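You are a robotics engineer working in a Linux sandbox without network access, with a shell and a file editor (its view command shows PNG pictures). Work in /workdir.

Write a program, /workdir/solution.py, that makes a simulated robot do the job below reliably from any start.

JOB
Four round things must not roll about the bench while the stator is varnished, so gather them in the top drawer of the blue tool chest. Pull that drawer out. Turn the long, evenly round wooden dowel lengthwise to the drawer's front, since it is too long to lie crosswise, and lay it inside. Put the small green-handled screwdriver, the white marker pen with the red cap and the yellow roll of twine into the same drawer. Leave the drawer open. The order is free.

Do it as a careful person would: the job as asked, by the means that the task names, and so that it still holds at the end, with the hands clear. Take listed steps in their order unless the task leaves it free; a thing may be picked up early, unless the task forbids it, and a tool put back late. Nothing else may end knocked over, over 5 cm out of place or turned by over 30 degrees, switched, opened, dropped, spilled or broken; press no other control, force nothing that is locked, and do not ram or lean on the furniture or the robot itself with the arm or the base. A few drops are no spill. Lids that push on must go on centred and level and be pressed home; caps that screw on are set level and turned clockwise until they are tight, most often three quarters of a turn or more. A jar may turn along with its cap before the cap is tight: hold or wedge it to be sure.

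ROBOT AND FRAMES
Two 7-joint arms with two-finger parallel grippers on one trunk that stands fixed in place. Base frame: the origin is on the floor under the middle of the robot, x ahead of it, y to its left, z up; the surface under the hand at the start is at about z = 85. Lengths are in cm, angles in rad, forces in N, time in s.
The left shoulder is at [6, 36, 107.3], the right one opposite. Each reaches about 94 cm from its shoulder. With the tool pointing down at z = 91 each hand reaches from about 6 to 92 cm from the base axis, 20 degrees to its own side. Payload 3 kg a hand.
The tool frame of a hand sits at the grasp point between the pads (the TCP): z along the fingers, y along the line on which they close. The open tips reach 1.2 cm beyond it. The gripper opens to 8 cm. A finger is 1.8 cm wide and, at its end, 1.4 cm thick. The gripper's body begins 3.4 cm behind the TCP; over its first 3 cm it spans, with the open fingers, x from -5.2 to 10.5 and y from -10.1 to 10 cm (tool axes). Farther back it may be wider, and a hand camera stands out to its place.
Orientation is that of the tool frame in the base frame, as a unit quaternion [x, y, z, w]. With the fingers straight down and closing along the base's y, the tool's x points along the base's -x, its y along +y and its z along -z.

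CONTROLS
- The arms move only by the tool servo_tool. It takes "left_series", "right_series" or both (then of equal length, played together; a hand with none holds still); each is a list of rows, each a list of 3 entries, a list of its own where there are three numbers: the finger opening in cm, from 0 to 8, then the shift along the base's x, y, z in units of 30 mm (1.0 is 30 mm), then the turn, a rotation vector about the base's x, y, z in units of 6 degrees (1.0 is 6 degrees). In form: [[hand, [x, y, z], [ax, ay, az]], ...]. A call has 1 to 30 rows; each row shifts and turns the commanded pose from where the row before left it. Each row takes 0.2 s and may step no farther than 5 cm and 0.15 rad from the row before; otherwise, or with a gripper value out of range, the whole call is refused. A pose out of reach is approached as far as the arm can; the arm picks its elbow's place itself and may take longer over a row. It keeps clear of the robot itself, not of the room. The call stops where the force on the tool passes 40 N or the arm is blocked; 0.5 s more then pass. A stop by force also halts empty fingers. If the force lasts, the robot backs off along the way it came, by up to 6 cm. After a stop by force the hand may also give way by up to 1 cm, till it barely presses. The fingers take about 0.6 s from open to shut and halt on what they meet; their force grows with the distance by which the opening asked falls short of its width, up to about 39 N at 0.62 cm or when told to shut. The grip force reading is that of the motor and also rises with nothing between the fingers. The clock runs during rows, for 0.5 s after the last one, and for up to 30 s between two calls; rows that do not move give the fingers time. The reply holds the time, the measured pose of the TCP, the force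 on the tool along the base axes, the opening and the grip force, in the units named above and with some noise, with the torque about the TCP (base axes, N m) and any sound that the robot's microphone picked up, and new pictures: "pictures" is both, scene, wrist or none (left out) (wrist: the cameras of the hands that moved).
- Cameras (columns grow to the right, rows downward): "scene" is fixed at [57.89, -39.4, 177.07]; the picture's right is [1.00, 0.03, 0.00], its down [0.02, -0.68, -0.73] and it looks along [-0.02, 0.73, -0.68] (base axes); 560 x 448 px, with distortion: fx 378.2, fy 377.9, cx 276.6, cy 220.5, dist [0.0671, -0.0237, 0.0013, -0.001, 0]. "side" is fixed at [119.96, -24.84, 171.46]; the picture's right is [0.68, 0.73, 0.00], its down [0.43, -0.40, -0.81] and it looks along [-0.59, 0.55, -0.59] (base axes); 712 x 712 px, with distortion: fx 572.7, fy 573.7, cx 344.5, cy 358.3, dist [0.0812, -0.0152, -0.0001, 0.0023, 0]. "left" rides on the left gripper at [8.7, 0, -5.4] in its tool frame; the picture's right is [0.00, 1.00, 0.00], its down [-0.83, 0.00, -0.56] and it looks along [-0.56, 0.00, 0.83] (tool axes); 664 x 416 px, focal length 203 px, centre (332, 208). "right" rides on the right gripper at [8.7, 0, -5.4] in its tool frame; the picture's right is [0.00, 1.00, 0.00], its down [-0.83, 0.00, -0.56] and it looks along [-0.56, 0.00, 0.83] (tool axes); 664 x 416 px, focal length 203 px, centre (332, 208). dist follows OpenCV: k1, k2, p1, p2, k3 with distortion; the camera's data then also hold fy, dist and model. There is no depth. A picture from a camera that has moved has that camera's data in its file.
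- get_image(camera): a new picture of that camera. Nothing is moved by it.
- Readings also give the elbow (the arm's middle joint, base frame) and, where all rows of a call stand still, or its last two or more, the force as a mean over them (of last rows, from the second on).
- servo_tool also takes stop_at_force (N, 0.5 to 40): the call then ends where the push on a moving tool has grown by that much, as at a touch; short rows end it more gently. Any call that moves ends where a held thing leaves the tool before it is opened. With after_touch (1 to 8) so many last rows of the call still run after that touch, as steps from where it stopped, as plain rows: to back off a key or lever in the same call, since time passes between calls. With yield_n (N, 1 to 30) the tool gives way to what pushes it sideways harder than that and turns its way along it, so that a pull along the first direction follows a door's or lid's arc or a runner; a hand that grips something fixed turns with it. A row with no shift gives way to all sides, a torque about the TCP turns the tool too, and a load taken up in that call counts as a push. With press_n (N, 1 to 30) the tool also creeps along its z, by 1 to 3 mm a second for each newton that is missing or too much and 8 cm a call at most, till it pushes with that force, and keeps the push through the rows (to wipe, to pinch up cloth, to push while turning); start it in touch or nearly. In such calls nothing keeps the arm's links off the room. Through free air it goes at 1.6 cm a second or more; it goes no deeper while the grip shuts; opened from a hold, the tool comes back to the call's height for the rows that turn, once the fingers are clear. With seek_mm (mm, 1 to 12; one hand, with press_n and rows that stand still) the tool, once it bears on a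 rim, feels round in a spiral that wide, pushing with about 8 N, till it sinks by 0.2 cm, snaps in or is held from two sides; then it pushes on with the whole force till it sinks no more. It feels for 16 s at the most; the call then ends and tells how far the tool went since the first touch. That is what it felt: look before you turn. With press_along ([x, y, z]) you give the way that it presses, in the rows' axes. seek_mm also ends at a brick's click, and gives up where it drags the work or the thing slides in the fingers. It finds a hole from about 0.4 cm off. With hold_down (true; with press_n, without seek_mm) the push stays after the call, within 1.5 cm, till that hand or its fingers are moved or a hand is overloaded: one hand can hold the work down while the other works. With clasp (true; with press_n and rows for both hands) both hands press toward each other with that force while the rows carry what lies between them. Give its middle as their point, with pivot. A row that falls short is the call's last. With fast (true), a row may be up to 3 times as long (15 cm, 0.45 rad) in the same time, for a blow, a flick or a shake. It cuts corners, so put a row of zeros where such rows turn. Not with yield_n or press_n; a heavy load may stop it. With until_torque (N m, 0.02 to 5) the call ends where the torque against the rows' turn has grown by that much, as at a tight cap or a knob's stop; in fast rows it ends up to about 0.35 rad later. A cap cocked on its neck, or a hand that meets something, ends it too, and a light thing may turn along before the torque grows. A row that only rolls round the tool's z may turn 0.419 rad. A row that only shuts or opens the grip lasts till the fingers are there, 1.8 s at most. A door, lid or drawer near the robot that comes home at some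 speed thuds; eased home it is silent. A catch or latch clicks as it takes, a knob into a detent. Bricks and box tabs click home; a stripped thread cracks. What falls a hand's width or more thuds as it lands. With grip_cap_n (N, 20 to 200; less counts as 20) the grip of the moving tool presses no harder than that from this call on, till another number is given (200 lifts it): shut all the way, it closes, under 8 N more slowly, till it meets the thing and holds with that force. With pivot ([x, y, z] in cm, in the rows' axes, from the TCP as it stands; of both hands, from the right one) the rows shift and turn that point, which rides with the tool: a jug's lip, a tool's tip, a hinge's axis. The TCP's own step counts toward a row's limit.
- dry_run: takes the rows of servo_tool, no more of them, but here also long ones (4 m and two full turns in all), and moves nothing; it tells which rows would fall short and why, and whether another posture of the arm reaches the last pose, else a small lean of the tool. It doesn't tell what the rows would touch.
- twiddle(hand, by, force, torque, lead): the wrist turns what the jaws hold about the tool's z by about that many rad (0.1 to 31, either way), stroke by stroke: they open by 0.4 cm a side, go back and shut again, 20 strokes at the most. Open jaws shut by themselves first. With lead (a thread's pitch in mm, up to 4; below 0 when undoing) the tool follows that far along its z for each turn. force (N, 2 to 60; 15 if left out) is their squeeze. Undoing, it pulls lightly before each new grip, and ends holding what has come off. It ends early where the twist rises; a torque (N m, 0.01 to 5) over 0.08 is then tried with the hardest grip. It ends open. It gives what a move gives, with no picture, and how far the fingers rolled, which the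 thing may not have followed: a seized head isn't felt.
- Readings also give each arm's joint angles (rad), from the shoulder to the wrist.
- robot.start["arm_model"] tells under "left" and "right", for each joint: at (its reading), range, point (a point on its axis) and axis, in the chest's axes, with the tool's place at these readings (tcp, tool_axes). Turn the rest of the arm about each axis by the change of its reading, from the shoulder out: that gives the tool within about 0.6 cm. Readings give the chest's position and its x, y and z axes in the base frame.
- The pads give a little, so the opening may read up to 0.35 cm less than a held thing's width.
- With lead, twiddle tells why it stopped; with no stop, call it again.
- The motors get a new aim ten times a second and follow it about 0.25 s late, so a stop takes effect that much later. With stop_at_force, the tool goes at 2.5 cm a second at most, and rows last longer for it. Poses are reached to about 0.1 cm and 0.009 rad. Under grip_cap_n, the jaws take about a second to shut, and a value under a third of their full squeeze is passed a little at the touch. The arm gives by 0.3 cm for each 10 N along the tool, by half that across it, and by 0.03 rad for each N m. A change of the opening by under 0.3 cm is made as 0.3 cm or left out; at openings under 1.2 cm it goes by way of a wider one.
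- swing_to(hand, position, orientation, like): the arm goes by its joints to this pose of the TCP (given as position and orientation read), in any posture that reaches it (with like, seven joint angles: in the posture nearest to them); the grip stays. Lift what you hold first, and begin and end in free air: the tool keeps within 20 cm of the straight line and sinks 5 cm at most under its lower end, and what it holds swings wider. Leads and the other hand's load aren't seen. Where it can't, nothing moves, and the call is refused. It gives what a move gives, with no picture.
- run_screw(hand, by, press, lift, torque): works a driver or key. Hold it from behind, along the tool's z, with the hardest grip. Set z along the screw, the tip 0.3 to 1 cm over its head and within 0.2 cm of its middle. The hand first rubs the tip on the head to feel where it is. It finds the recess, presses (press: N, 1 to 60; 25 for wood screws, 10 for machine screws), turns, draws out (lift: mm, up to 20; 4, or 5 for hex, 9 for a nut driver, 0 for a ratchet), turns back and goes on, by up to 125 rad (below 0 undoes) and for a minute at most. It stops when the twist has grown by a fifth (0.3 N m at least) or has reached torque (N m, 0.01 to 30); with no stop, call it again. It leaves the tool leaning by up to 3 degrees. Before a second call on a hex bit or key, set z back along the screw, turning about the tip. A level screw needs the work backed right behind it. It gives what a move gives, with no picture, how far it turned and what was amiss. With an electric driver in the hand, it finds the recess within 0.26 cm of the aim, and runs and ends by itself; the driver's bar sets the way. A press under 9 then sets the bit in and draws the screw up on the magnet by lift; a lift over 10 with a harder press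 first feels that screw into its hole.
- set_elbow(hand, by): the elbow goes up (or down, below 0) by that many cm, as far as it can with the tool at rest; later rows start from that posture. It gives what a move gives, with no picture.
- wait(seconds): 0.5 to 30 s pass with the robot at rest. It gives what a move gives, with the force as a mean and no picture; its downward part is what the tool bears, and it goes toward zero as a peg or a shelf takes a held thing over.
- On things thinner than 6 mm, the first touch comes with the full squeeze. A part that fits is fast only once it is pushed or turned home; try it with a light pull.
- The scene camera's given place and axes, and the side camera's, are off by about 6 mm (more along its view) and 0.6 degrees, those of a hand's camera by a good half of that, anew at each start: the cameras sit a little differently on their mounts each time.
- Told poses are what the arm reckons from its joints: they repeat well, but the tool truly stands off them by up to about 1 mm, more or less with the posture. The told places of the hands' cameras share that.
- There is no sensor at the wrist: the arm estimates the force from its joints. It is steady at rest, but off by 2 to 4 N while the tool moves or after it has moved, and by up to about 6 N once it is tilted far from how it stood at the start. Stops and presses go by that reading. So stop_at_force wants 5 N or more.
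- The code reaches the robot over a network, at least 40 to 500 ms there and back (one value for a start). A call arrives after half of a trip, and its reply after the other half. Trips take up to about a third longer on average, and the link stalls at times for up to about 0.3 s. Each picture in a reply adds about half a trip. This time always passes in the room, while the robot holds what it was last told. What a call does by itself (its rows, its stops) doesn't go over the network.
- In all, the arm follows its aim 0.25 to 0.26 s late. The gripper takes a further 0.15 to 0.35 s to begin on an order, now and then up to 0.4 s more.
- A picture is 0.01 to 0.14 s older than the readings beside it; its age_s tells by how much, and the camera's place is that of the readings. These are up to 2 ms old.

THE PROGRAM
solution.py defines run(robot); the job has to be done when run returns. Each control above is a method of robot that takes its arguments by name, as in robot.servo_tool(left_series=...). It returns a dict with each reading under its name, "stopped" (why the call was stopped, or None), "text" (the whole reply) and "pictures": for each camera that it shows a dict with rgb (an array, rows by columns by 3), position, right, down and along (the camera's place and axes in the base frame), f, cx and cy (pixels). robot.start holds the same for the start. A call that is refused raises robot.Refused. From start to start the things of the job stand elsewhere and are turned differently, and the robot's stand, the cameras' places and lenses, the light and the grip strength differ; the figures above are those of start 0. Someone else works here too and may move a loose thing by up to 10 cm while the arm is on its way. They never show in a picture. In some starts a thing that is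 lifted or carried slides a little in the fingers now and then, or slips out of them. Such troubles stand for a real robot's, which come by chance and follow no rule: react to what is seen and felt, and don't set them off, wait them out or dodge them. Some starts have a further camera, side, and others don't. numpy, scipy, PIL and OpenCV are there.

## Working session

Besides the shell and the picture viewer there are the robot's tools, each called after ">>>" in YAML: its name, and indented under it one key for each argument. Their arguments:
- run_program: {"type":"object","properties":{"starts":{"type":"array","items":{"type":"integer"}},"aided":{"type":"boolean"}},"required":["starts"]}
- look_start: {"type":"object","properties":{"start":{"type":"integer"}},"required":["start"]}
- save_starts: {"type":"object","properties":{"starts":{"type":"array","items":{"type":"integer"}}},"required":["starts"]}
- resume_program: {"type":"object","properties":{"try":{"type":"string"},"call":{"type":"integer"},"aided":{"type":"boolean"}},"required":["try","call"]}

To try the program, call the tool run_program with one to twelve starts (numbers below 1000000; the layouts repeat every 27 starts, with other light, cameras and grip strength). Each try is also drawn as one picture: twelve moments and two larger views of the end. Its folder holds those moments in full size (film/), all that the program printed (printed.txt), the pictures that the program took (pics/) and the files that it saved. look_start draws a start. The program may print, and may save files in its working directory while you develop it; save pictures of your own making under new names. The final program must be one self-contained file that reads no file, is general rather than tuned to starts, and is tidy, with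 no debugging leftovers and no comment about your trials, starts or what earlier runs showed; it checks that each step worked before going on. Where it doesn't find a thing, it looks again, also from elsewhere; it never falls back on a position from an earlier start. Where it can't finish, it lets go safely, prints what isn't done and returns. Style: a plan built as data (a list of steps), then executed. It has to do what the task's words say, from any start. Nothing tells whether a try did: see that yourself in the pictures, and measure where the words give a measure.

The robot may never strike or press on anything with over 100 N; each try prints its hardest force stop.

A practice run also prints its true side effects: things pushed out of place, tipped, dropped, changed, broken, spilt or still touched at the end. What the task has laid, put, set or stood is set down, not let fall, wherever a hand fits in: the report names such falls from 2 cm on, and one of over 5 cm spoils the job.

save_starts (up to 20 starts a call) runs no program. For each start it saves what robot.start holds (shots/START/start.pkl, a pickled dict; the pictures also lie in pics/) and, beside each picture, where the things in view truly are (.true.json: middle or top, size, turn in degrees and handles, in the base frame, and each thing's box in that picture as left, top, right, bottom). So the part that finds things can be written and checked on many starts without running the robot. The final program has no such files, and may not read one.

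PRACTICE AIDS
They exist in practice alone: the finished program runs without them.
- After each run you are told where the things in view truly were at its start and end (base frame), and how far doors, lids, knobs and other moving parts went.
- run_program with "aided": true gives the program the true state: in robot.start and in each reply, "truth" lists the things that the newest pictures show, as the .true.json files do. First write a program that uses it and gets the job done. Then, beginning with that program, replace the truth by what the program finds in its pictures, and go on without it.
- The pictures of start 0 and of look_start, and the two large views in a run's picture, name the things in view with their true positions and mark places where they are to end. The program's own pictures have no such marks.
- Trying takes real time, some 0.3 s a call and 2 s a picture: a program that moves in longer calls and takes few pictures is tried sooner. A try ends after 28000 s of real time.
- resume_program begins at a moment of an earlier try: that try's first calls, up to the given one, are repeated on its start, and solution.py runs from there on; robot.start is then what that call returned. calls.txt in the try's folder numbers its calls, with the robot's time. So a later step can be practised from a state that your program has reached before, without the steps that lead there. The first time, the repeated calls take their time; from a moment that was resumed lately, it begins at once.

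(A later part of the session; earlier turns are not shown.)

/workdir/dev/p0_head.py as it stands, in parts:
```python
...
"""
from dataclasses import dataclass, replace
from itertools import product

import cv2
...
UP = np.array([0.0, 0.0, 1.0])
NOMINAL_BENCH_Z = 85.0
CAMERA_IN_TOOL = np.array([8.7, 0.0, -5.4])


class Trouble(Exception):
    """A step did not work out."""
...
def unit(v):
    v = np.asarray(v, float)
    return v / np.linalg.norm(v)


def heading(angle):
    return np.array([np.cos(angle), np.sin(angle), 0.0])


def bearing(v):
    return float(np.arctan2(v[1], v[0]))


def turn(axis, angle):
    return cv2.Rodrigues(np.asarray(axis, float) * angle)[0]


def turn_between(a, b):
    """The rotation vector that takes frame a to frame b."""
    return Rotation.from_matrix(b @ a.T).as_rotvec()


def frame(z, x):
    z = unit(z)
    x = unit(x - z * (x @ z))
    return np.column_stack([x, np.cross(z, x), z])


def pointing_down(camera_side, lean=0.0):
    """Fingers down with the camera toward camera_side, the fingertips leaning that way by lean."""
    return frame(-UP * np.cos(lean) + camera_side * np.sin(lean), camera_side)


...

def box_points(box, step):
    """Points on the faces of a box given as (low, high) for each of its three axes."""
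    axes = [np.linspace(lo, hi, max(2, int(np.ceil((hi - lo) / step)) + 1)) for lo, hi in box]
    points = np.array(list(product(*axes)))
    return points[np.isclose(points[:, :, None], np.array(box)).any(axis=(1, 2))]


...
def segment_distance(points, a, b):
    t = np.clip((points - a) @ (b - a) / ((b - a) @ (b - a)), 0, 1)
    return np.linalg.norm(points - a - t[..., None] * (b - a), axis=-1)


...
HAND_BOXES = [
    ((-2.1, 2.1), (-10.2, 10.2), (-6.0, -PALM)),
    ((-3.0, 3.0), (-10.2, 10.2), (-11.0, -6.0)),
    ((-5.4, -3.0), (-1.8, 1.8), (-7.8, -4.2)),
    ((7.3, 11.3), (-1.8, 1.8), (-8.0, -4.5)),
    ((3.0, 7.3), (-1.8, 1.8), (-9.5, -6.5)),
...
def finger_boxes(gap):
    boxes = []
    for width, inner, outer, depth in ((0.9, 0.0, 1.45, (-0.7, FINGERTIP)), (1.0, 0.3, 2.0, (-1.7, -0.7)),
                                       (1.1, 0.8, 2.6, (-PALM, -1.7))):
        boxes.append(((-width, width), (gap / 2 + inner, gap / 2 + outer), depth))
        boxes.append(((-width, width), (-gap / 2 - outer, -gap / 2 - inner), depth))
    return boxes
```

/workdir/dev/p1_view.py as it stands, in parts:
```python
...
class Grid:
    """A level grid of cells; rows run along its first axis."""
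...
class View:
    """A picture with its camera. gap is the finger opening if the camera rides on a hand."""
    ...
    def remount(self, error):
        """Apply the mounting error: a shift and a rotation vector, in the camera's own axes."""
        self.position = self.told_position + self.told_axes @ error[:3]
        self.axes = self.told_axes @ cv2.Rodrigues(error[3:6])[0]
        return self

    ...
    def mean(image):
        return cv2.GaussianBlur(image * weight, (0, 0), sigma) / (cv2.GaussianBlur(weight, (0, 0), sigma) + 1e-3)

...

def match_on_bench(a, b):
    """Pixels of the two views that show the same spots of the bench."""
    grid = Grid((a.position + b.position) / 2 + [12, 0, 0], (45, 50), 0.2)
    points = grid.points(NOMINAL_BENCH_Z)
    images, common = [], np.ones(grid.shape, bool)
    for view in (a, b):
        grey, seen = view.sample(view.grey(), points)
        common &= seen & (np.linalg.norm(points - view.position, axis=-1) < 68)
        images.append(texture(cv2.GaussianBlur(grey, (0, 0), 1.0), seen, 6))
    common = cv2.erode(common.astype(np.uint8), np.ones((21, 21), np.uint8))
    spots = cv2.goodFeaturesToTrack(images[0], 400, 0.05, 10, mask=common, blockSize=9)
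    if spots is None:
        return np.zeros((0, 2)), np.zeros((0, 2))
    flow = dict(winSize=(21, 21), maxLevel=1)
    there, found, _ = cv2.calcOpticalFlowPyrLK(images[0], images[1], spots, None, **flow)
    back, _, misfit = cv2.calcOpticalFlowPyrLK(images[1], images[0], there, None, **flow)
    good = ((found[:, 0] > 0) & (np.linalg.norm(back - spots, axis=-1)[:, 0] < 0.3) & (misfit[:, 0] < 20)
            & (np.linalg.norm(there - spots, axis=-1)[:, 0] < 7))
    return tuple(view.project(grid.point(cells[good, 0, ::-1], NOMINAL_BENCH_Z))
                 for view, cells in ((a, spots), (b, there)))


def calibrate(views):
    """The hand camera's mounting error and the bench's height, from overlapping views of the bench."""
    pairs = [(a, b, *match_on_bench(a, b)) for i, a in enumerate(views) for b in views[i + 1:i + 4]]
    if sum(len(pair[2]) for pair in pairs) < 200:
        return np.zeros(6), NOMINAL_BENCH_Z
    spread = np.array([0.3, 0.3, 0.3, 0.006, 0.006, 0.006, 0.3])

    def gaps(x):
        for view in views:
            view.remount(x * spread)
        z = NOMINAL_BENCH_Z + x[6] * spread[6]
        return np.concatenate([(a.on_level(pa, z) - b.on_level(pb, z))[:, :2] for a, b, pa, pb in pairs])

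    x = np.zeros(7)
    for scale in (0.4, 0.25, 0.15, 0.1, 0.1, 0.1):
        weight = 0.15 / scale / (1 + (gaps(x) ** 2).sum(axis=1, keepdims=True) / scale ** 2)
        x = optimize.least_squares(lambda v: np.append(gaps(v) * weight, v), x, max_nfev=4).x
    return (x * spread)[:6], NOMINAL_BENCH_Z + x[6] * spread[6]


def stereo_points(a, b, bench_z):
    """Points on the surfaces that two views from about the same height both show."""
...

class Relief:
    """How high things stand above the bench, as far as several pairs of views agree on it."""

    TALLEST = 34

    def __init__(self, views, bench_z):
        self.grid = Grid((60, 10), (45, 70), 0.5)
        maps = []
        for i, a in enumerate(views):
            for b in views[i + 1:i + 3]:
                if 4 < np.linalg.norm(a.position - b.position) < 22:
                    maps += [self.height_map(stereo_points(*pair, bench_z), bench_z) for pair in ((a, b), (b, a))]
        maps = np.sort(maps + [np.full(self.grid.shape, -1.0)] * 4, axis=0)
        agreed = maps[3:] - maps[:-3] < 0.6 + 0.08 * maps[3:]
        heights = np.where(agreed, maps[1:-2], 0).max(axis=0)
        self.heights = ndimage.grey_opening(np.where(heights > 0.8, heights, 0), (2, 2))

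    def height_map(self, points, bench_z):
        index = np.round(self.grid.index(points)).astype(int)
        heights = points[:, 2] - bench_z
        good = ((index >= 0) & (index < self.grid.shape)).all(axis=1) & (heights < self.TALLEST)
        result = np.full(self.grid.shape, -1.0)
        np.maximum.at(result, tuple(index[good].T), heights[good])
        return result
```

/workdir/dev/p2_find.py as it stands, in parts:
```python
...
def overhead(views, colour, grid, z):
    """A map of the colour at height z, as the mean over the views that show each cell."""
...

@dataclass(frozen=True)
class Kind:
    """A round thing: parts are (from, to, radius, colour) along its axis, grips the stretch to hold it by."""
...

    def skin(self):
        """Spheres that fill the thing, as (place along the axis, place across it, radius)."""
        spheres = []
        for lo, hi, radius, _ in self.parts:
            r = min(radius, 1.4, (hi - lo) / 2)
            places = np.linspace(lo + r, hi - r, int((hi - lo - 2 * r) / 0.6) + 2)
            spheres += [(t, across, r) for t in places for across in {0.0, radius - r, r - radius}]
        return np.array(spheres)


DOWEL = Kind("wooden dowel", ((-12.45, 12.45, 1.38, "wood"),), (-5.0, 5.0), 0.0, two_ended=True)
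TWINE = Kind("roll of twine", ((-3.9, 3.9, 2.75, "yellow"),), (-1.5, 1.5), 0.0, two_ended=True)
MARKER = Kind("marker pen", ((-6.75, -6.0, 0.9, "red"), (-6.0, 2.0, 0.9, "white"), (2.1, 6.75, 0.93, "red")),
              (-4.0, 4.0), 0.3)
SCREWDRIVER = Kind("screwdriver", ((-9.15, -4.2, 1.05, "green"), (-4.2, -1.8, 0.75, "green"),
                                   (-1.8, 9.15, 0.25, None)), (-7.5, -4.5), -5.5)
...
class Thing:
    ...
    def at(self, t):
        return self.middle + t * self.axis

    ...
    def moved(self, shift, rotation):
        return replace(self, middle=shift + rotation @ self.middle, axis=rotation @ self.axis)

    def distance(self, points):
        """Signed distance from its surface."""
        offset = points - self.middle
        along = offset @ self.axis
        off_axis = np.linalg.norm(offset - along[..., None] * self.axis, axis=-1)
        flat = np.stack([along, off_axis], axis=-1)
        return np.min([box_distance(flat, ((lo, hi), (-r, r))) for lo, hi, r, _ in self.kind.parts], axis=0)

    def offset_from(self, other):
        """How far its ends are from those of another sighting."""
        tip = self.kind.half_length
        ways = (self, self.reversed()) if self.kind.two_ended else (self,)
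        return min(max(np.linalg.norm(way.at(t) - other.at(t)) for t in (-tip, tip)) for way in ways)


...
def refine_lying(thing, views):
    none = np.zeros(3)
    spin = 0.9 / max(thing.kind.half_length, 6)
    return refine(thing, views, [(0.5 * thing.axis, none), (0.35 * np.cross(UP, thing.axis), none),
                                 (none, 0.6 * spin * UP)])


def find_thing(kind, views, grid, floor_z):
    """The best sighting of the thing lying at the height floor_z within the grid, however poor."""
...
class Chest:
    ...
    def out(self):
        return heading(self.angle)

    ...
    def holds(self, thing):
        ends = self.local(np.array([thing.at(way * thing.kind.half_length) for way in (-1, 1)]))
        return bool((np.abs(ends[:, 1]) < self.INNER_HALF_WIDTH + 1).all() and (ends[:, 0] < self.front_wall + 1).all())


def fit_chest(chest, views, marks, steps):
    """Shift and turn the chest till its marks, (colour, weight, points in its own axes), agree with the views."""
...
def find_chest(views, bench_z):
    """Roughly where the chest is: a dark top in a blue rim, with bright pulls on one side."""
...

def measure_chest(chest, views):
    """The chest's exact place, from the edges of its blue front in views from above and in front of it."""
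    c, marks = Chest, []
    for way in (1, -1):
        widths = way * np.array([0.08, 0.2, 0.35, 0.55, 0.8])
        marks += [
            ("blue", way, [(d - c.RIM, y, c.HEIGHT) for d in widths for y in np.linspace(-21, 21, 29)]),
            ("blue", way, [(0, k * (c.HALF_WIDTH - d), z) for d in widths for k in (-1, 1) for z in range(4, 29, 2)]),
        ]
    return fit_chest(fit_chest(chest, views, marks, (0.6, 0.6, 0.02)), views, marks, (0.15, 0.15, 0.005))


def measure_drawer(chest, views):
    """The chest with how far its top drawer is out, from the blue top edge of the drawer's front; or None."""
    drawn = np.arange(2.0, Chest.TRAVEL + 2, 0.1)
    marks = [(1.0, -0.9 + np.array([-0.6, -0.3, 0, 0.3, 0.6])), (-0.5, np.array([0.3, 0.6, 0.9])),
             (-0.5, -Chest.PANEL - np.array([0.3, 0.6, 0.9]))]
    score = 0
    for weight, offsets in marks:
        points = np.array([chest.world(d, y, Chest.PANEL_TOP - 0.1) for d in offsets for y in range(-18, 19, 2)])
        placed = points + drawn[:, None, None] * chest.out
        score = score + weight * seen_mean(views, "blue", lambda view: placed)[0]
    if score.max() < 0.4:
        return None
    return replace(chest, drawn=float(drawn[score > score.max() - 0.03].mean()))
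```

```bash
cd /workdir/dev; cat common.py camio.py t6.py t3.py base.py mv.py tile.py; cat ../solution.py; ls ../runs
```

```text
import glob,json,re,time,sys,pickle
import camio
exec(open('p0_head.py').read()); exec(open('p1_view.py').read())
np.set_printoptions(precision=2,suppress=True,linewidth=170)
def views(run,cam='left'): return [View(camio.load(f),8.0) for f in sorted(glob.glob(f'../runs/{run}/pics/*_{cam}.png'))]
def truth(start):
    T={}
    for f in glob.glob(f'../shots/{start%27}/pics/*.true.json'):
        for t in json.load(open(f))['things']: T[t['name']]=t
    return T
exec(open('p2_find.py').read())
import json,cv2,numpy as np
def load(path):
    d=json.load(open(path[:-4]+'.json'))
    for k in ('position','right','down','along'): d[k]=np.array(d[k],float)
    d['rgb']=cv2.imread(path)[:,:,::-1].copy(); return d
def ray(c,u,v):
    r=c['along']+c['right']*(u-c['cx'])/c['f']+c['down']*(v-c['cy'])/c['f']; return r/np.linalg.norm(r)
def tri(obs):
    A=np.zeros((3,3));b=np.zeros(3)
    for c,u,v in obs:
        r=ray(c,u,v);M=np.eye(3)-np.outer(r,r);A+=M;b+=M@c['position']
    return np.linalg.solve(A,b)
from common import *
NAMES={DOWEL:'wooden dowel',TWINE:'lacing twine roll',MARKER:'marker pen',SCREWDRIVER:'small screwdriver'}
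def err(th,T):
    t=T[NAMES[th.kind]]; a=np.radians(t['yaw']+(90 if th.kind is TWINE else 0)); d=heading(a); e=th.middle-t['centre']
    da=np.degrees(bearing(th.axis)-a); p=180 if th.kind.two_ended else 360; da=(da+p/2)%p-p/2
    return '%5.1f %5.1f %4.0f f%.2f'%(e@d,e@np.cross(UP,d),da,th.fit)
def cerr(c,T):
    h=np.array(T['top tool chest drawer']['handles'][0]); l=c.local(h); return '%5.2f %5.2f %5.1f f%.2f'%(l[0]-3.4,l[1],(np.degrees(c.angle)+121+180)%360-180,c.fit)
if __name__=='__main__':
  for st in (4,7,13,21,24,49,74,101):
    run=f'005_start{st}'; V=views(run); T=truth(st); e,z=calibrate(V[1:11])
    for v in V: v.remount(e)
    fixed=[View(camio.load(f)) for f in glob.glob(f'../runs/{run}/pics/000_s*.png')]
    t=time.time(); c=find_chest(fixed+V[:10],z); t1=time.time(); c2=measure_chest(c,[V[10]])
    print(st,'chest',cerr(c,T),'|',cerr(c2,T),'t%.1f'%(t1-t)); t=time.time()
    print('   ',' | '.join(err(find_thing(k,V[:10],Grid((60,10),(40,55),0.4),z),T) for k in (DOWEL,SCREWDRIVER,MARKER,TWINE)),'t%.1f'%(time.time()-t)); t=time.time()
    print('   ',' | '.join(err(find_thing(k,[V[11+i]],Grid(T[NAMES[k]]['centre'],(20,20),0.3),z),T) for i,k in enumerate((DOWEL,SCREWDRIVER,MARKER,TWINE))),'t%.1f'%(time.time()-t))
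from common import *
ims=[]
for st in (4,7,13,21,24,49,74,101):
    V=views(f'005_start{st}')
    t=time.time(); e,z=calibrate(V[1:11]); t1=time.time()
    e2,z2=calibrate(V[1:10:2]+V[11:13]); 
    for v in V: v.remount(e)
    t2=time.time(); R=Relief(V[1:11],z); t3=time.time()
    print(st,e[:3],np.degrees(e[3:]),round(z,2),'|',e2[:3],np.degrees(e2[3:]),round(z2,2),'t %.1f %.1f'%(t1-t,t3-t2))
    h=cv2.applyColorMap(np.uint8(np.sqrt(R.heights/32)*255),cv2.COLORMAP_TURBO)
    ims.append(cv2.resize(h,None,fx=2.2,fy=2.2,interpolation=cv2.INTER_NEAREST))
ims.append(ims[0]*0)
cv2.imwrite('../view/a.png',np.vstack([np.hstack(ims[i:i+3]) for i in (0,3,6)]))
import numpy as np, cv2
from scipy.spatial.transform import Rotation as Rot

def unit(v):
    v=np.asarray(v,float); return v/np.linalg.norm(v)
def frame(z,x):
    z=unit(z); x=np.asarray(x,float); x=unit(x-z*(x@z)); return np.column_stack([x,np.cross(z,x),z])
def rot(axis,a): return Rot.from_rotvec(unit(axis)*a).as_matrix()
class Kin:
    def __init__(s,start,hand):
        m=start['arm_model'][hand]
        C=np.array(start['chest axes'],float).T; c=np.array(start['chest position'],float)
        s.q0=np.array(m['at']); s.lim=np.array(m['range'])
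        s.P=np.array(m['point'])@C.T+c; s.A=np.array([unit(C@a) for a in np.array(m['axis'])])
        s.t=C@np.array(m['tcp'])+c; s.R=C@np.array(m['tool_axes']).T
    def fk(s,q):
        R=np.eye(3); t=np.zeros(3); P=[];A=[]
        for i in range(7):
            P.append(R@s.P[i]+t); A.append(R@s.A[i])
            Ri=cv2.Rodrigues(s.A[i]*(q[i]-s.q0[i]))[0]
            t=t+R@(s.P[i]-Ri@s.P[i]); R=R@Ri
        return R@s.t+t,R@s.R,np.array(P),np.array(A)
    def ik(s,p,R,q,it=80):
        q=np.array(q,float)
        for _ in range(it):
            t,Rt,P,A=s.fk(q)
            e=np.r_[(p-t)/30,cv2.Rodrigues(R@Rt.T)[0].ravel()]
            if np.linalg.norm(e)<1e-3: return q
            J=np.vstack([np.cross(A,t-P).T/30,A.T])
            d=J.T@np.linalg.solve(J@J.T+0.003*np.eye(6),e)
            q=np.clip(q+d*min(1,0.4/np.abs(d).max()),s.lim[:,0]+.03,s.lim[:,1]-.03)
        return None
np.set_printoptions(precision=2,suppress=True,linewidth=170)
UP=np.array([0,0,1.])
class Arm:
    def __init__(s,robot,hand):
        s.r=robot; s.h=hand; s.k=Kin(robot.start,hand); s.upd(robot.start); s.gap=min(8,s.last[hand+'_finger_gap'])
    def upd(s,o):
        s.last=o; h=s.h
        s.p=np.array(o[h+'_position']); s.R=Rot.from_quat(o[h+'_orientation']).as_matrix(); s.q=np.array(o[h+'_joint angles']); s.F=np.array(o[h+'_contact_force'])
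        return o
    def say(s,tag):
        o=s.last;h=s.h
        print(tag,'t',o['time_s'],'p',s.p,'z',s.R[:,2],'F',s.F,'gap',o[h+'_finger_gap'],o[h+'_grip_force'],'q',s.q,'stop',o['stopped'])
    def move(s,p=None,R=None,gap=None,step=3,still=0,**kw):
        p=s.p if p is None else np.array(p,float); R=s.R if R is None else R
        if gap is not None: s.gap=gap
        d=p-s.p; rv=Rot.from_matrix(R@s.R.T).as_rotvec()
        n=int(max(1,np.ceil(np.linalg.norm(d)/step),np.ceil(np.linalg.norm(rv)/0.14)))
        rows=[[float(s.gap),(d/n/3).tolist(),(np.degrees(rv)/n/6).tolist()]]*n+[[float(s.gap),[0,0,0],[0,0,0]]]*still
        while rows:
            o=s.upd(s.r.servo_tool(**{s.h+'_series':rows[:30]},**kw)); rows=rows[30:]
            if o['stopped']: break
        return o
    def swing(s,p,R,like=None):
        kw={} if like is None else {'like':[float(v) for v in like]}
        return s.upd(s.r.swing_to(hand=s.h,position=[float(v) for v in p],orientation=Rot.from_matrix(R).as_quat().tolist(),**kw))
    def look(s):
        return s.r.get_image(camera=s.h)
def down(xdir): return frame([0,0,-1],xdir)
import sys,cv2,numpy as np,os
out=sys.argv[1]; cols=int(sys.argv[2]); sc=float(sys.argv[3]); ims=[]
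for f in sys.argv[4:]:
    im=cv2.imread(f); im=cv2.resize(im,None,fx=sc,fy=sc,interpolation=cv2.INTER_CUBIC if sc>1 else cv2.INTER_AREA); cv2.putText(im,'/'.join(f.split('/')[-3::2])[:-4],(5,16),0,0.5,(0,255,255),1); ims.append(im)
H=max(i.shape[0] for i in ims);W=max(i.shape[1] for i in ims)
rows=(len(ims)+cols-1)//cols
M=np.zeros((rows*H,cols*W,3),np.uint8)
for k,im in enumerate(ims): M[k//cols*H:k//cols*H+im.shape[0],k%cols*W:k%cols*W+im.shape[1]]=im
cv2.imwrite(out,M)
import numpy as np, cv2
from scipy.spatial.transform import Rotation as Rot

def unit(v):
    v=np.asarray(v,float); return v/np.linalg.norm(v)
def frame(z,x):
    z=unit(z); x=np.asarray(x,float); x=unit(x-z*(x@z)); return np.column_stack([x,np.cross(z,x),z])
def rot(axis,a): return Rot.from_rotvec(unit(axis)*a).as_matrix()
class Kin:
    def __init__(s,start,hand):
        m=start['arm_model'][hand]
        C=np.array(start['chest axes'],float).T; c=np.array(start['chest position'],float)
        s.q0=np.array(m['at']); s.lim=np.array(m['range'])
        s.P=np.array(m['point'])@C.T+c; s.A=np.array([unit(C@a) for a in np.array(m['axis'])])
        s.t=C@np.array(m['tcp'])+c; s.R=C@np.array(m['tool_axes']).T
    def fk(s,q):
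        R=np.eye(3); t=np.zeros(3); P=[];A=[]
        for i in range(7):
            P.append(R@s.P[i]+t); A.append(R@s.A[i])
            Ri=cv2.Rodrigues(s.A[i]*(q[i]-s.q0[i]))[0]
            t=t+R@(s.P[i]-Ri@s.P[i]); R=R@Ri
        return R@s.t+t,R@s.R,np.array(P),np.array(A)
    def ik(s,p,R,q,it=80):
        q=np.array(q,float)
        for _ in range(it):
            t,Rt,P,A=s.fk(q)
            e=np.r_[(p-t)/30,cv2.Rodrigues(R@Rt.T)[0].ravel()]
            if np.linalg.norm(e)<1e-3: return q
            J=np.vstack([np.cross(A,t-P).T/30,A.T])
            d=J.T@np.linalg.solve(J@J.T+0.003*np.eye(6),e)
            q=np.clip(q+d*min(1,0.4/np.abs(d).max()),s.lim[:,0]+.03,s.lim[:,1]-.03)
        return None
np.set_printoptions(precision=2,suppress=True,linewidth=170)
UP=np.array([0,0,1.])
class Arm:
    def __init__(s,robot,hand):
        s.r=robot; s.h=hand; s.k=Kin(robot.start,hand); s.upd(robot.start); s.gap=min(8,s.last[hand+'_finger_gap'])
    def upd(s,o):
        s.last=o; h=s.h
        s.p=np.array(o[h+'_position']); s.R=Rot.from_quat(o[h+'_orientation']).as_matrix(); s.q=np.array(o[h+'_joint angles']); s.F=np.array(o[h+'_contact_force'])
        return o
    def say(s,tag):
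        o=s.last;h=s.h
        print(tag,'t',o['time_s'],'p',s.p,'z',s.R[:,2],'F',s.F,'gap',o[h+'_finger_gap'],o[h+'_grip_force'],'q',s.q,'stop',o['stopped'])
    def move(s,p=None,R=None,gap=None,step=3,still=0,**kw):
        p=s.p if p is None else np.array(p,float); R=s.R if R is None else R
        if gap is not None: s.gap=gap
        d=p-s.p; rv=Rot.from_matrix(R@s.R.T).as_rotvec()
        n=int(max(1,np.ceil(np.linalg.norm(d)/step),np.ceil(np.linalg.norm(rv)/0.14)))
        rows=[[float(s.gap),(d/n/3).tolist(),(np.degrees(rv)/n/6).tolist()]]*n+[[float(s.gap),[0,0,0],[0,0,0]]]*still
        while rows:
            o=s.upd(s.r.servo_tool(**{s.h+'_series':rows[:30]},**kw)); rows=rows[30:]
            if o['stopped']: break
        return o
    def swing(s,p,R,like=None):
        kw={} if like is None else {'like':[float(v) for v in like]}
        return s.upd(s.r.swing_to(hand=s.h,position=[float(v) for v in p],orientation=Rot.from_matrix(R).as_quat().tolist(),**kw))
    def look(s):
        return s.r.get_image(camera=s.h)
def down(xdir): return frame([0,0,-1],xdir)
def view(az,back):
    a=np.radians(az); f=np.array([np.cos(a),np.sin(a),0]); b=np.radians(back)
    return frame(-UP*np.cos(b)-f*np.sin(b),-f)
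def run(robot):
    L=Arm(robot,'left'); Q=Arm(robot,'right')
    tr=robot.start['truth']; T={t['name']:t for t in (tr['things'] if isinstance(tr,dict) else tr)}
    Q.move([20,-58,138],step=4.5); Q.say('park')
    CAM=np.array([8.7,0,-5.4])
    for x,y,az,back in [(28,-18,-25,0),(35,-11,-5,5),(30,-2,-25,15),(39,5,0,10),(34,14,-15,25),(43,21,15,10),(39,31,5,25),(48,36,45,10),(42,45,70,0)]:
        R=view(az,back); p=np.array([x,y,129.])-R@CAM
        L.move(p,R,step=4,pictures='wrist'); L.say('sv %.1f'%np.linalg.norm(p-L.p))
    d=T['top tool chest drawer']; h=np.array(d['handles'][0]); ax=unit(d['axis']); side=np.cross(UP,ax)
    L.move(h+ax*16+UP*12,down(ax),pictures='wrist'); L.say('c')
    for n,t in T.items():
        if 'drawer' in n or 'tin' in n: continue
        c=np.array(t['centre']); 
        L.move([L.p[0],L.p[1],118]); L.move([c[0],c[1],118],down([-1,0,0]))
        L.move([c[0],c[1],max(101,c[2]+14) if c[1]>-10 else 110],pictures='wrist'); L.say(n)
003_start0
004_start0
005_start101
005_start13
005_start21
005_start24
005_start4
005_start49
005_start7
005_start74
```

View /workdir/start0/pics/000_side.png

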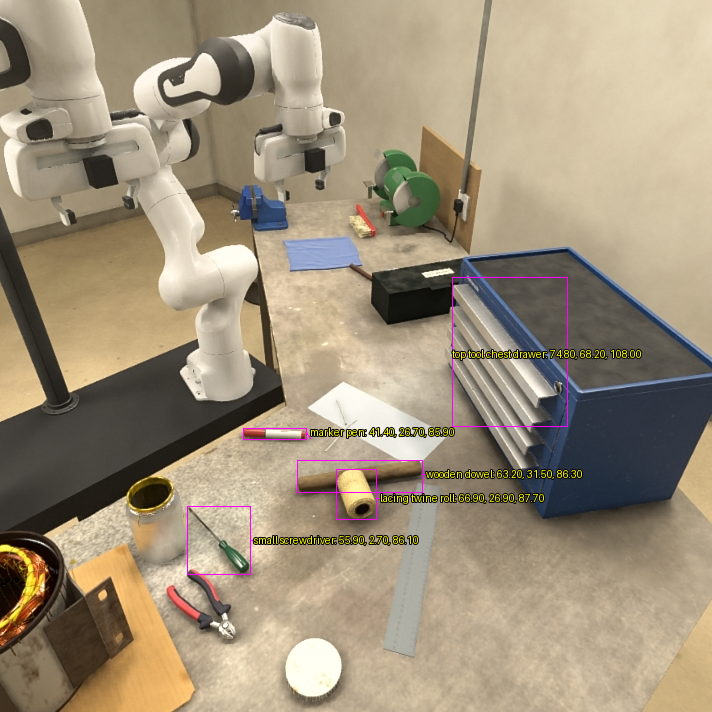

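```bash
cd /workdir/dev; time python t3.py; python tile.py ../view/b.png 3 0.8 ../runs/003_start0/pics/00{1,2,3,4,5}_left.png ../runs/003_start0/pics/03{0,1,2,3}_left.png; ls ../runs/003_start0/pics | head -80 | tr '\n' ' '
```

```text
4 [0.24 0.14 0.23] [0.18 0.05 0.48] 85.03 | [ 0.2  -0.03  0.17] [0.07 0.01 0.48] 85.09 t 2.6 7.6
7 [ 0.13 -0.19  0.2 ] [0.36 0.11 0.09] 85.15 | [ 0.08 -0.17  0.19] [0.38 0.1  0.12] 85.15 t 2.5 7.6
13 [-0.04  0.34 -0.8 ] [-0.11  0.35 -0.25] 84.82 | [ 0.09  0.   -0.52] [-0.16  0.1  -0.17] 84.84 t 2.1 7.2
21 [ 0.06  0.26 -0.51] [ 0.11  0.18 -0.14] 84.98 | [ 0.07 -0.08 -0.32] [ 0.02  0.09 -0.11] 84.83 t 2.1 6.0
24 [-0.3   0.12  0.4 ] [-0.25  0.02  0.13] 85.29 | [0.04 0.06 0.28] [-0.05 -0.04  0.15] 85.18 t 2.1 6.6
49 [ 0.09  0.31 -0.72] [-0.04  0.49  0.02] 85.07 | [-0.08  0.2  -0.49] [-0.22  0.41  0.06] 84.89 t 2.4 6.3
74 [ 0.1   0.04 -0.13] [-0.06 -0.24 -0.41] 85.08 | [ 0.04 -0.02 -0.16] [-0.15 -0.21 -0.37] 85.11 t 1.9 6.6
101 [-0.26  0.32  0.21] [ 0.25 -0.22 -0.  ] 85.11 | [-0.3   0.25  0.25] [ 0.26 -0.21 -0.03] 85.06 t 2.4 7.8
000_left.json 000_left.png 000_right.json 000_right.png 000_scene.json 000_scene.png 000_side.json 000_side.png 002_left.json 002_left.png 004_left.json 004_left.png 005_left.json 005_left.png 006_left.json 006_left.png 008_left.json 008_left.png 010_left.json 010_left.png 010_scene.json 010_scene.png 011_left.json 011_left.png 011_scene.json 011_scene.png 012_left.json 012_left.png 012_scene.json 012_scene.png 013_left.json 013_left.png 013_scene.json 013_scene.png 027_left.json 027_left.png 027_scene.json 027_scene.png 030_left.json 030_left.png 030_scene.json 030_scene.png 031_left.json 031_left.png 032_left.json 032_left.png 033_left.json 033_left.png 
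real	1m26.058s
user	1m35.135s
sys	0m19.698s
[ WARN:0@0.010] global loadsave.cpp:275 findDecoder imread_('../runs/003_start0/pics/001_left.png'): can't open/read file: check file path/integrity
Traceback (most recent call last):
  File "/workdir/dev/tile.py", line 4, in <module>
    im=cv2.imread(f); im=cv2.resize(im,None,fx=sc,fy=sc,interpolation=cv2.INTER_CUBIC if sc>1 else cv2.INTER_AREA); cv2.putText(im,'/'.join(f.split('/')[-3::2])[:-4],(5,16),0,0.5,(0,255,255),1); ims.append(im)
                         ~~~~~~~~~~^^^^^^^^^^^^^^^^^^^^^^^^^^^^^^^^^^^^^^^^^^^^^^^^^^^^^^^^^^^^^^^^^^^^^^^^^^^^^^^
cv2.error: OpenCV(4.12.0) /io/opencv/modules/imgproc/src/resize.cpp:4208: error: (-215:Assertion failed) !ssize.empty() in function 'resize'
```

View /workdir/view/a.png

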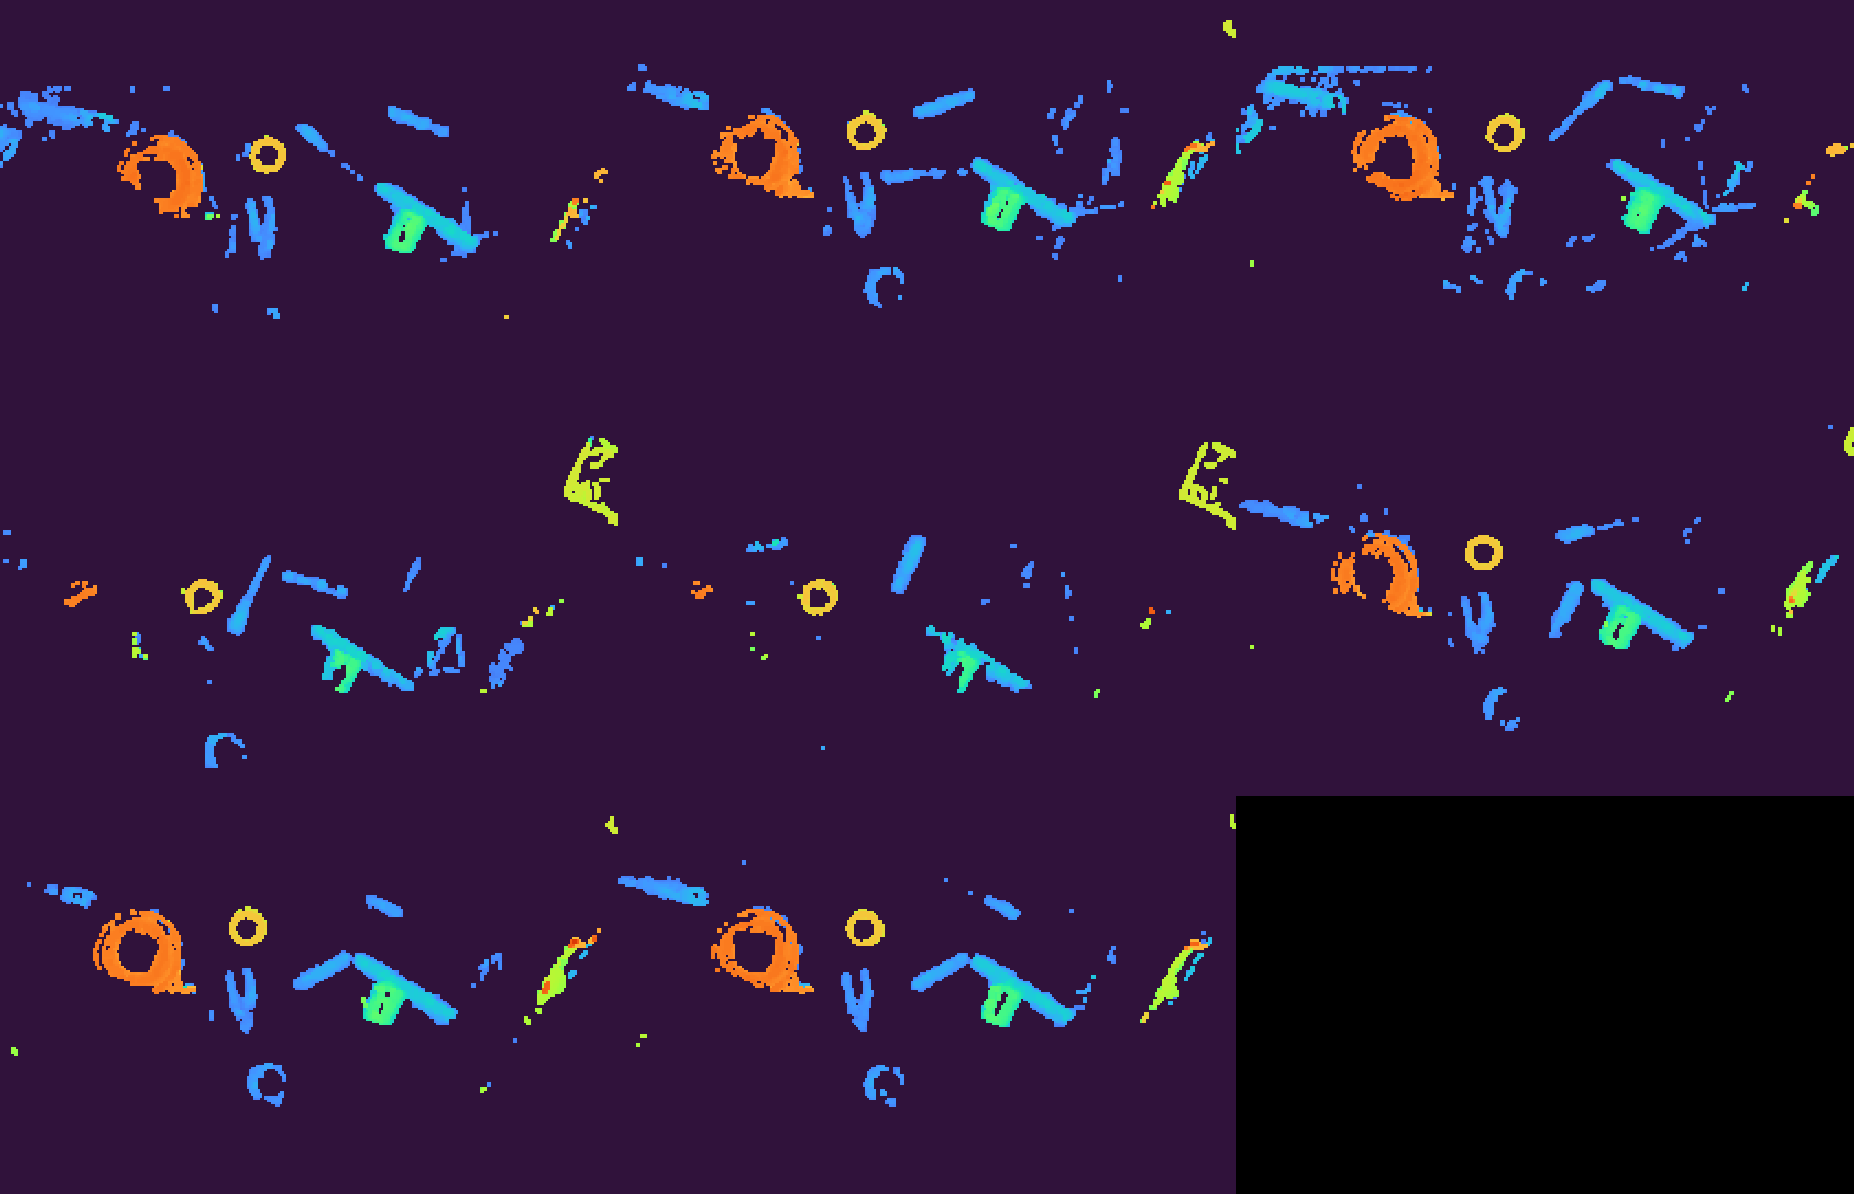

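```bash
cd /workdir/dev; python tile.py ../view/b.png 3 0.8 ../runs/003_start0/pics/0{02,04,05,06,08,30,31,32,33}_left.png
```

```text
(no output)
```

View /workdir/view/b.png

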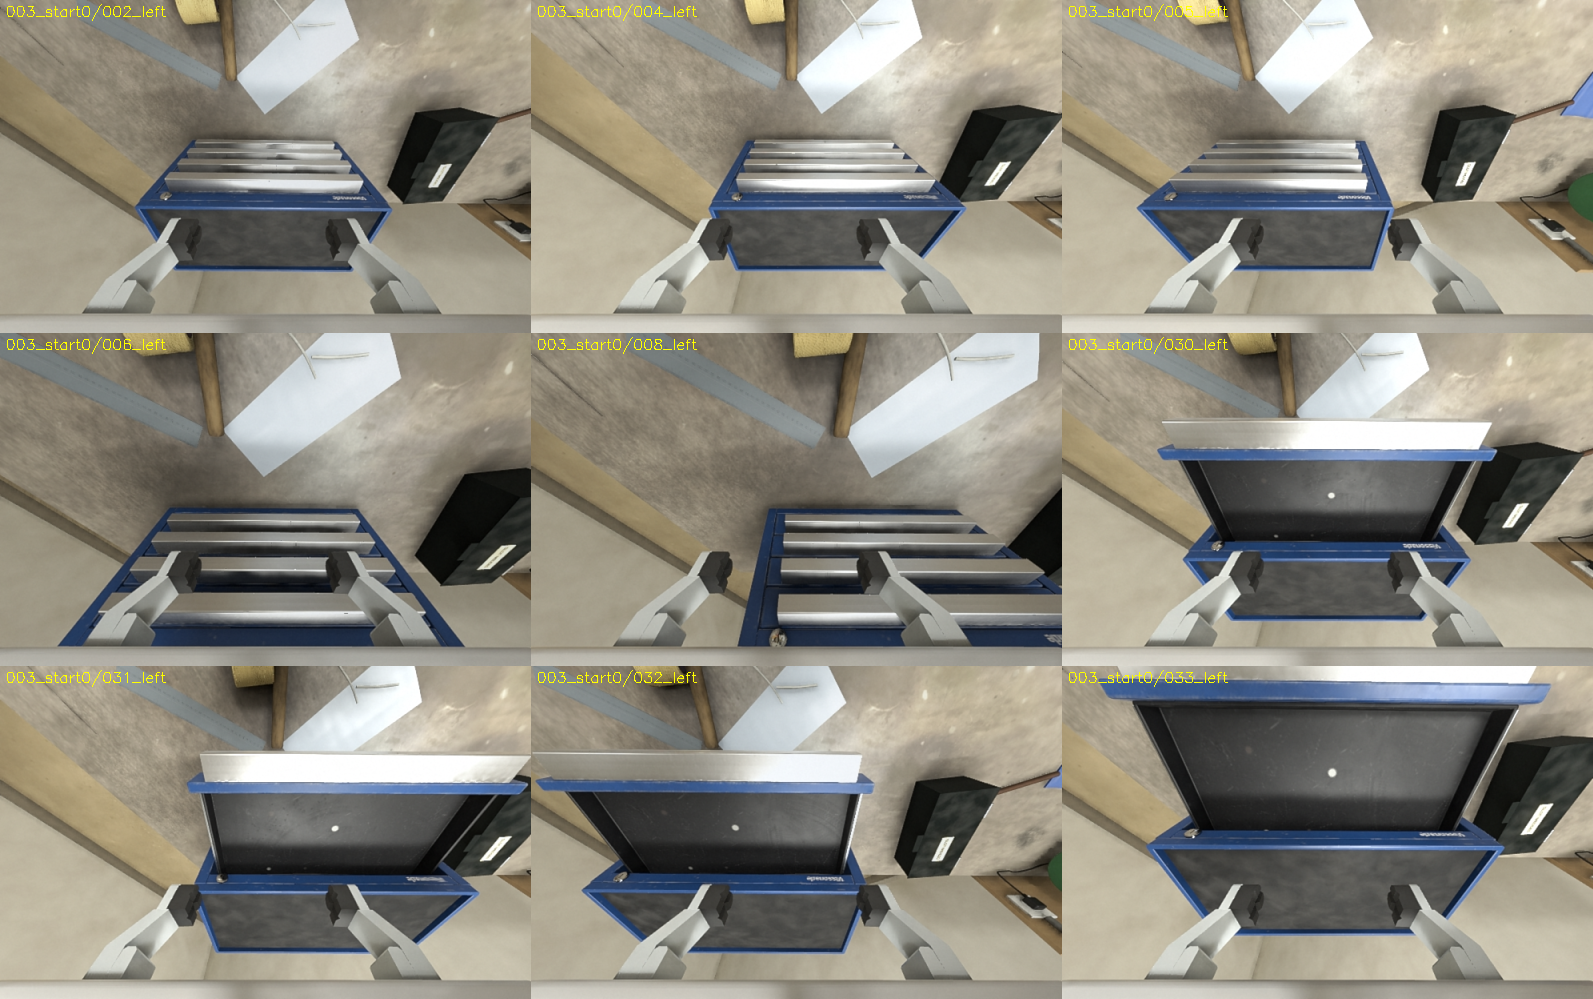

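```bash
cd /workdir/dev
python - <<'E'
import re
s=open('p0_head.py').read()
s=s.replace('''from dataclasses import dataclass, replace
from itertools import product
''','''import heapq
from dataclasses import dataclass, replace
from functools import lru_cache
from itertools import product
from typing import Callable
''')
s=s.replace('''CAMERA_IN_TOOL = np.array([8.7, 0.0, -5.4])
''','''CAMERA_IN_TOOL = np.array([8.7, 0.0, -5.4])
CARRY_HEIGHT = 35.0
WIDE_OPEN = 8.0
''')
s=s.replace('''def turn(axis, angle):''','''def wrap(angle):
    return (angle + np.pi) % (2 * np.pi) - np.pi


def turn(axis, angle):''')
s=s.replace('''def box_points(box, step):''','''@dataclass(frozen=True, eq=False)
class Pose:
    """A place and orientation of the tool."""
    position: np.ndarray
    axes: np.ndarray

    def shifted(self, shift):
        return Pose(self.position + shift, self.axes)

    def at_height(self, z):
        return Pose(at_height(self.position, z), self.axes)

    def backed(self, distance):
        return self.shifted(-distance * self.axes[:, 2])

    def turned(self, rotation, about):
        return Pose(about + rotation @ (self.position - about), rotation @ self.axes)

    def world(self, points):
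        return self.position + points @ self.axes.T

    def carry(self, held):
        """A thing given in tool axes, in the base frame."""
        return held.moved(self.position, self.axes)

    def take(self, thing):
        """A thing given in the base frame, in tool axes."""
        return thing.moved(-self.position @ self.axes, self.axes.T)

    def near(self, other, distance, angle):
        return (np.linalg.norm(self.position - other.position) < distance
                and np.linalg.norm(turn_between(self.axes, other.axes)) < angle)


def box_points(box, step):''')
s=re.sub(r'def segment_distance.*?\n\n\n','',s,flags=re.S)
s=s.replace('''    return boxes

''','''    return boxes


BODY_POINTS = np.vstack([box_points(box, 1.1) for box in HAND_BOXES])


@lru_cache(maxsize=None)
def finger_points(gap):
    return np.vstack([box_points(box, 0.7) for box in finger_boxes(gap)])

''')
open('p0_head.py','w').write(s)

s=open('p1_view.py').read()
s=s.replace('''    pairs = [(a, b, *match_on_bench(a, b)) for i, a in enumerate(views) for b in views[i + 1:i + 4]]
''','''    pairs = [(a, b, *match_on_bench(a, b)) for a, b in neighbours(views, 42)]
''')
s=s.replace('''def match_on_bench(a, b):''','''def neighbours(views, reach):
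    """The pairs of views taken less than reach apart."""
    return [(a, b) for i, a in enumerate(views) for b in views[i + 1:]
            if 4 < np.linalg.norm(a.position - b.position) < reach]


def match_on_bench(a, b):''')
s=s.replace("grid = Grid((a.position + b.position) / 2 + [12, 0, 0], (45, 50), 0.2)","grid = Grid((a.position + b.position) / 2 + 10 * (a.axes[:, 2] + b.axes[:, 2]), (42, 42), 0.2)")
i=s.index('class Relief')
s=s[:i]+'''class Relief:
    """How high things stand above the bench, as far as several pairs of views agree on it."""

    TALLEST = 30

    def __init__(self, views, bench_z):
        self.grid, self.bench_z = Grid((60, 10), (45, 70), 0.5), bench_z
        maps = [self.height_map(stereo_points(*pair, bench_z))
                for a, b in neighbours(views, 19) for pair in ((a, b), (b, a))]
        maps = np.sort(maps + [np.full(self.grid.shape, -1.0)] * 4, axis=0)
        agreed = maps[3:] - maps[:-3] < 0.6 + 0.08 * maps[3:]
        heights = np.where(agreed, maps[1:-2], 0).max(axis=0)
        self.heights = ndimage.grey_opening(np.where(heights > 0.8, heights, 0), (2, 2))
        self.field = None

    def height_map(self, points):
        index = np.round(self.grid.index(points)).astype(int)
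        heights = points[:, 2] - self.bench_z
        good = ((index >= 0) & (index < self.grid.shape)).all(axis=1) & (heights < self.TALLEST)
        result = np.full(self.grid.shape, -1.0)
        np.maximum.at(result, tuple(index[good].T), heights[good])
        return result

    def leave_out(self, body, margin):
        """Drop what belongs to a body whose shape is known."""
        tops = self.grid.points(self.bench_z) + self.heights[..., None] * UP
        self.heights[body.distance(tops) < margin] = 0
        self.field = None

    def distance(self, points):
        cell = self.grid.cell
        if self.field is None:
            free = np.arange(cell / 2, self.TALLEST + 15, cell) > self.heights[..., None]
            free[0, 0, 0] = False
            self.field = ndimage.distance_transform_edt(free, sampling=cell).astype(np.float32) - cell / 2
        index = np.column_stack([self.grid.index(points), (points[:, 2] - self.bench_z) / cell - 0.5])
        return ndimage.map_coordinates(self.field, index.T, order=1, mode="nearest")
'''
open('p1_view.py','w').write(s)

s=open('p2_find.py').read()
i=s.index('def measure_chest'); j=s.index('def measure_drawer')
s=s[:i]+'''def measure_chest(chest, views):
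    """The chest's exact place, from the edges of its blue rim and front in views from above and in front."""
    c = Chest
    across, deep, high = np.linspace(-21, 21, 29), np.linspace(3 - c.DEPTH, -1, 12), range(4, 29, 2)
    for reach, steps in ((2.0, (0.8, 1.5, 0.025)), (0.6, (0.2, 0.3, 0.006))):
        marks = []
        for way in (1, -1):
            widths = way * reach * np.array([0.1, 0.3, 0.55, 1.0])
            sides = [k * (c.HALF_WIDTH - d) for d in widths for k in (-1, 1)]
            marks += [("blue", way, [(d - c.RIM, y, c.HEIGHT) for d in widths for y in across]),
                      ("blue", way / 2, [(x, y, c.HEIGHT) for y in sides for x in deep]),
                      ("blue", way / 2, [(0, y, z) for y in sides for z in high])]
        chest = fit_chest(chest, views, marks, steps)
    return chest


'''+s[j:]
s=s.replace('''@dataclass(frozen=True)
class Thing:''','''@dataclass(frozen=True, eq=False)
class Thing:''').replace('''@dataclass(frozen=True)
class Chest:''','''@dataclass(frozen=True, eq=False)
class Chest:''')
s=s.replace('''    def skin(self):
        """Spheres that fill the thing, as (place along the axis, place across it, radius)."""
        spheres = []
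        for lo, hi, radius, _ in self.parts:
            r = min(radius, 1.4, (hi - lo) / 2)
            places = np.linspace(lo + r, hi - r, int((hi - lo - 2 * r) / 0.6) + 2)
            spheres += [(t, across, r) for t in places for across in {0.0, radius - r, r - radius}]
        return np.array(spheres)
''','''    def radius_at(self, t):
        return max(r for lo, hi, r, _ in self.parts if lo - 0.6 <= t <= hi + 0.6)

    @lru_cache(maxsize=None)
    def skin(self):
        """Points on its surface, with z along its axis."""
        return np.array([r * heading(angle) + t * UP for lo, hi, r, _ in self.parts
                         for t in np.linspace(lo, hi, int(hi - lo) + 2) for angle in np.radians(range(0, 360, 30))])
''')
s=s.replace('''    def distance(self, points):
        """Signed distance from its surface."""''','''    def skin(self):
        return self.middle + self.kind.skin() @ frame(self.axis, UP + 0.01).T

    def distance(self, points):
        """Signed distance from its surface."""''')
open('p2_find.py','w').write(s)
E
cat > p3_arm.py <<'E'


# ---------------------------------------------------------------- moving

class Arm:
    """One arm, moved along straight lines from pose to pose."""

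    TWIST_RANGE = np.radians([-196, 106])
    WRIST_RANGE = (24.0, 70.0)

    def __init__(self, robot, side):
        self.robot, self.side = robot, side
        self.shoulder = np.array([6.0, 36.0 if side == "left" else -36.0, 107.3])
        self.opening = WIDE_OPEN
        self.mounting_error = np.zeros(6)
        self.read(robot.start)

    def read(self, reply):
        self.reply = reply
        self.pose = Pose(np.array(reply[f"{self.side}_position"], float),
                         Rotation.from_quat(reply[f"{self.side}_orientation"]).as_matrix())
        self.gap = float(reply[f"{self.side}_finger_gap"])

    def twist(self, pose):
        """The camera's side of the hand, as an angle from the way back to the shoulder."""
        middle = self.TWIST_RANGE.mean()
        return wrap(bearing(pose.axes[:, 0]) - bearing(self.shoulder - pose.position) - middle) + middle

    def wrist(self, pose):
        """About where the forearm ends."""
        joint = pose.backed(21.0).position
        return joint + 8.8 * frame(pose.axes[:, 2], self.shoulder - joint)[:, 0]

    def slack(self, pose):
        """How far the pose is within the arm's limits: 1 is well within, below 0 is beyond."""
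        twist, stretch = self.twist(pose), np.linalg.norm(self.wrist(pose) - self.shoulder)
        return min(1, (twist - self.TWIST_RANGE[0]) / 0.3, (self.TWIST_RANGE[1] - twist) / 0.3,
                   (stretch - self.WRIST_RANGE[0]) / 3, (self.WRIST_RANGE[1] - stretch) / 3)

    def within_reach(self, pose):
        """The pose, drawn level toward or away from the shoulder as far as the arm needs."""
        inward = unit(at_height(self.shoulder - pose.position, 0))
        for _ in range(60):
            stretch = np.linalg.norm(self.wrist(pose) - self.shoulder)
            pose = pose.shifted(inward * (np.maximum(stretch - self.WRIST_RANGE[1] + 2, 0)
                                          - np.maximum(self.WRIST_RANGE[0] + 3 - stretch, 0)))
        return pose

    def spheres(self, pose):
        """Centres and radii of spheres round the wrist and the forearm."""
        wrist = self.wrist(pose)
        centres = [pose.backed(d).position for d in (15, 19, 23, 27)]
        centres += [wrist + d * unit(self.shoulder + 10 * UP - wrist) for d in (0, 7, 14)]
        return np.array(centres), np.array([4.8] * 4 + [7.0] * 3)

    def between(self, path, step, angle_step):
        """The path in small steps, turning the way round that the wrist allows."""
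        poses = [path[0]]
        for a, b in zip(path, path[1:]):
            yaw = self.twist(b) - self.twist(a) + wrap(bearing(self.shoulder - b.position)
                                                       - bearing(self.shoulder - a.position))
            tilt, shift = turn_between(a.axes, turn(UP, -yaw) @ b.axes), b.position - a.position
            count = int(max(np.linalg.norm(shift) / step, (abs(yaw) + np.linalg.norm(tilt)) / angle_step)) + 1
            poses += [Pose(a.position + t * shift, turn(UP, t * yaw) @ turn(tilt, t) @ a.axes)
                      for t in np.arange(1, count + 1) / count]
        return poses

    def rows(self, path, step, angle_step):
        poses = self.between([self.pose, *path], step, angle_step)
        return [[self.opening, ((b.position - a.position) / 3).tolist(),
                 (np.degrees(turn_between(a.axes, b.axes)) / 6).tolist()] for a, b in zip(poses, poses[1:])]

    def play(self, rows, **options):
        """Run the rows; False if they were stopped."""
        for first in range(0, len(rows), 30):
            self.read(self.robot.servo_tool(**{f"{self.side}_series": rows[first:first + 30]}, **options))
            if self.reply["stopped"]:
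                return False
        return True

    def move(self, *path, step=4.0):
        """Go through free air."""
        if not self.play(self.rows(path, step, 0.035 * step)):
            raise Trouble(f"the {self.side} arm was stopped: {self.reply['stopped']}")
        if not self.pose.near(path[-1], 1.5, 0.1):
            raise Trouble(f"the {self.side} arm did not reach its pose")

    def feel(self, *path, force=6.0, step=0.4):
        """Go slowly, till the end of the path or a touch; True on a touch."""
        return not self.play(self.rows(path, step, 0.06 * step), stop_at_force=force)

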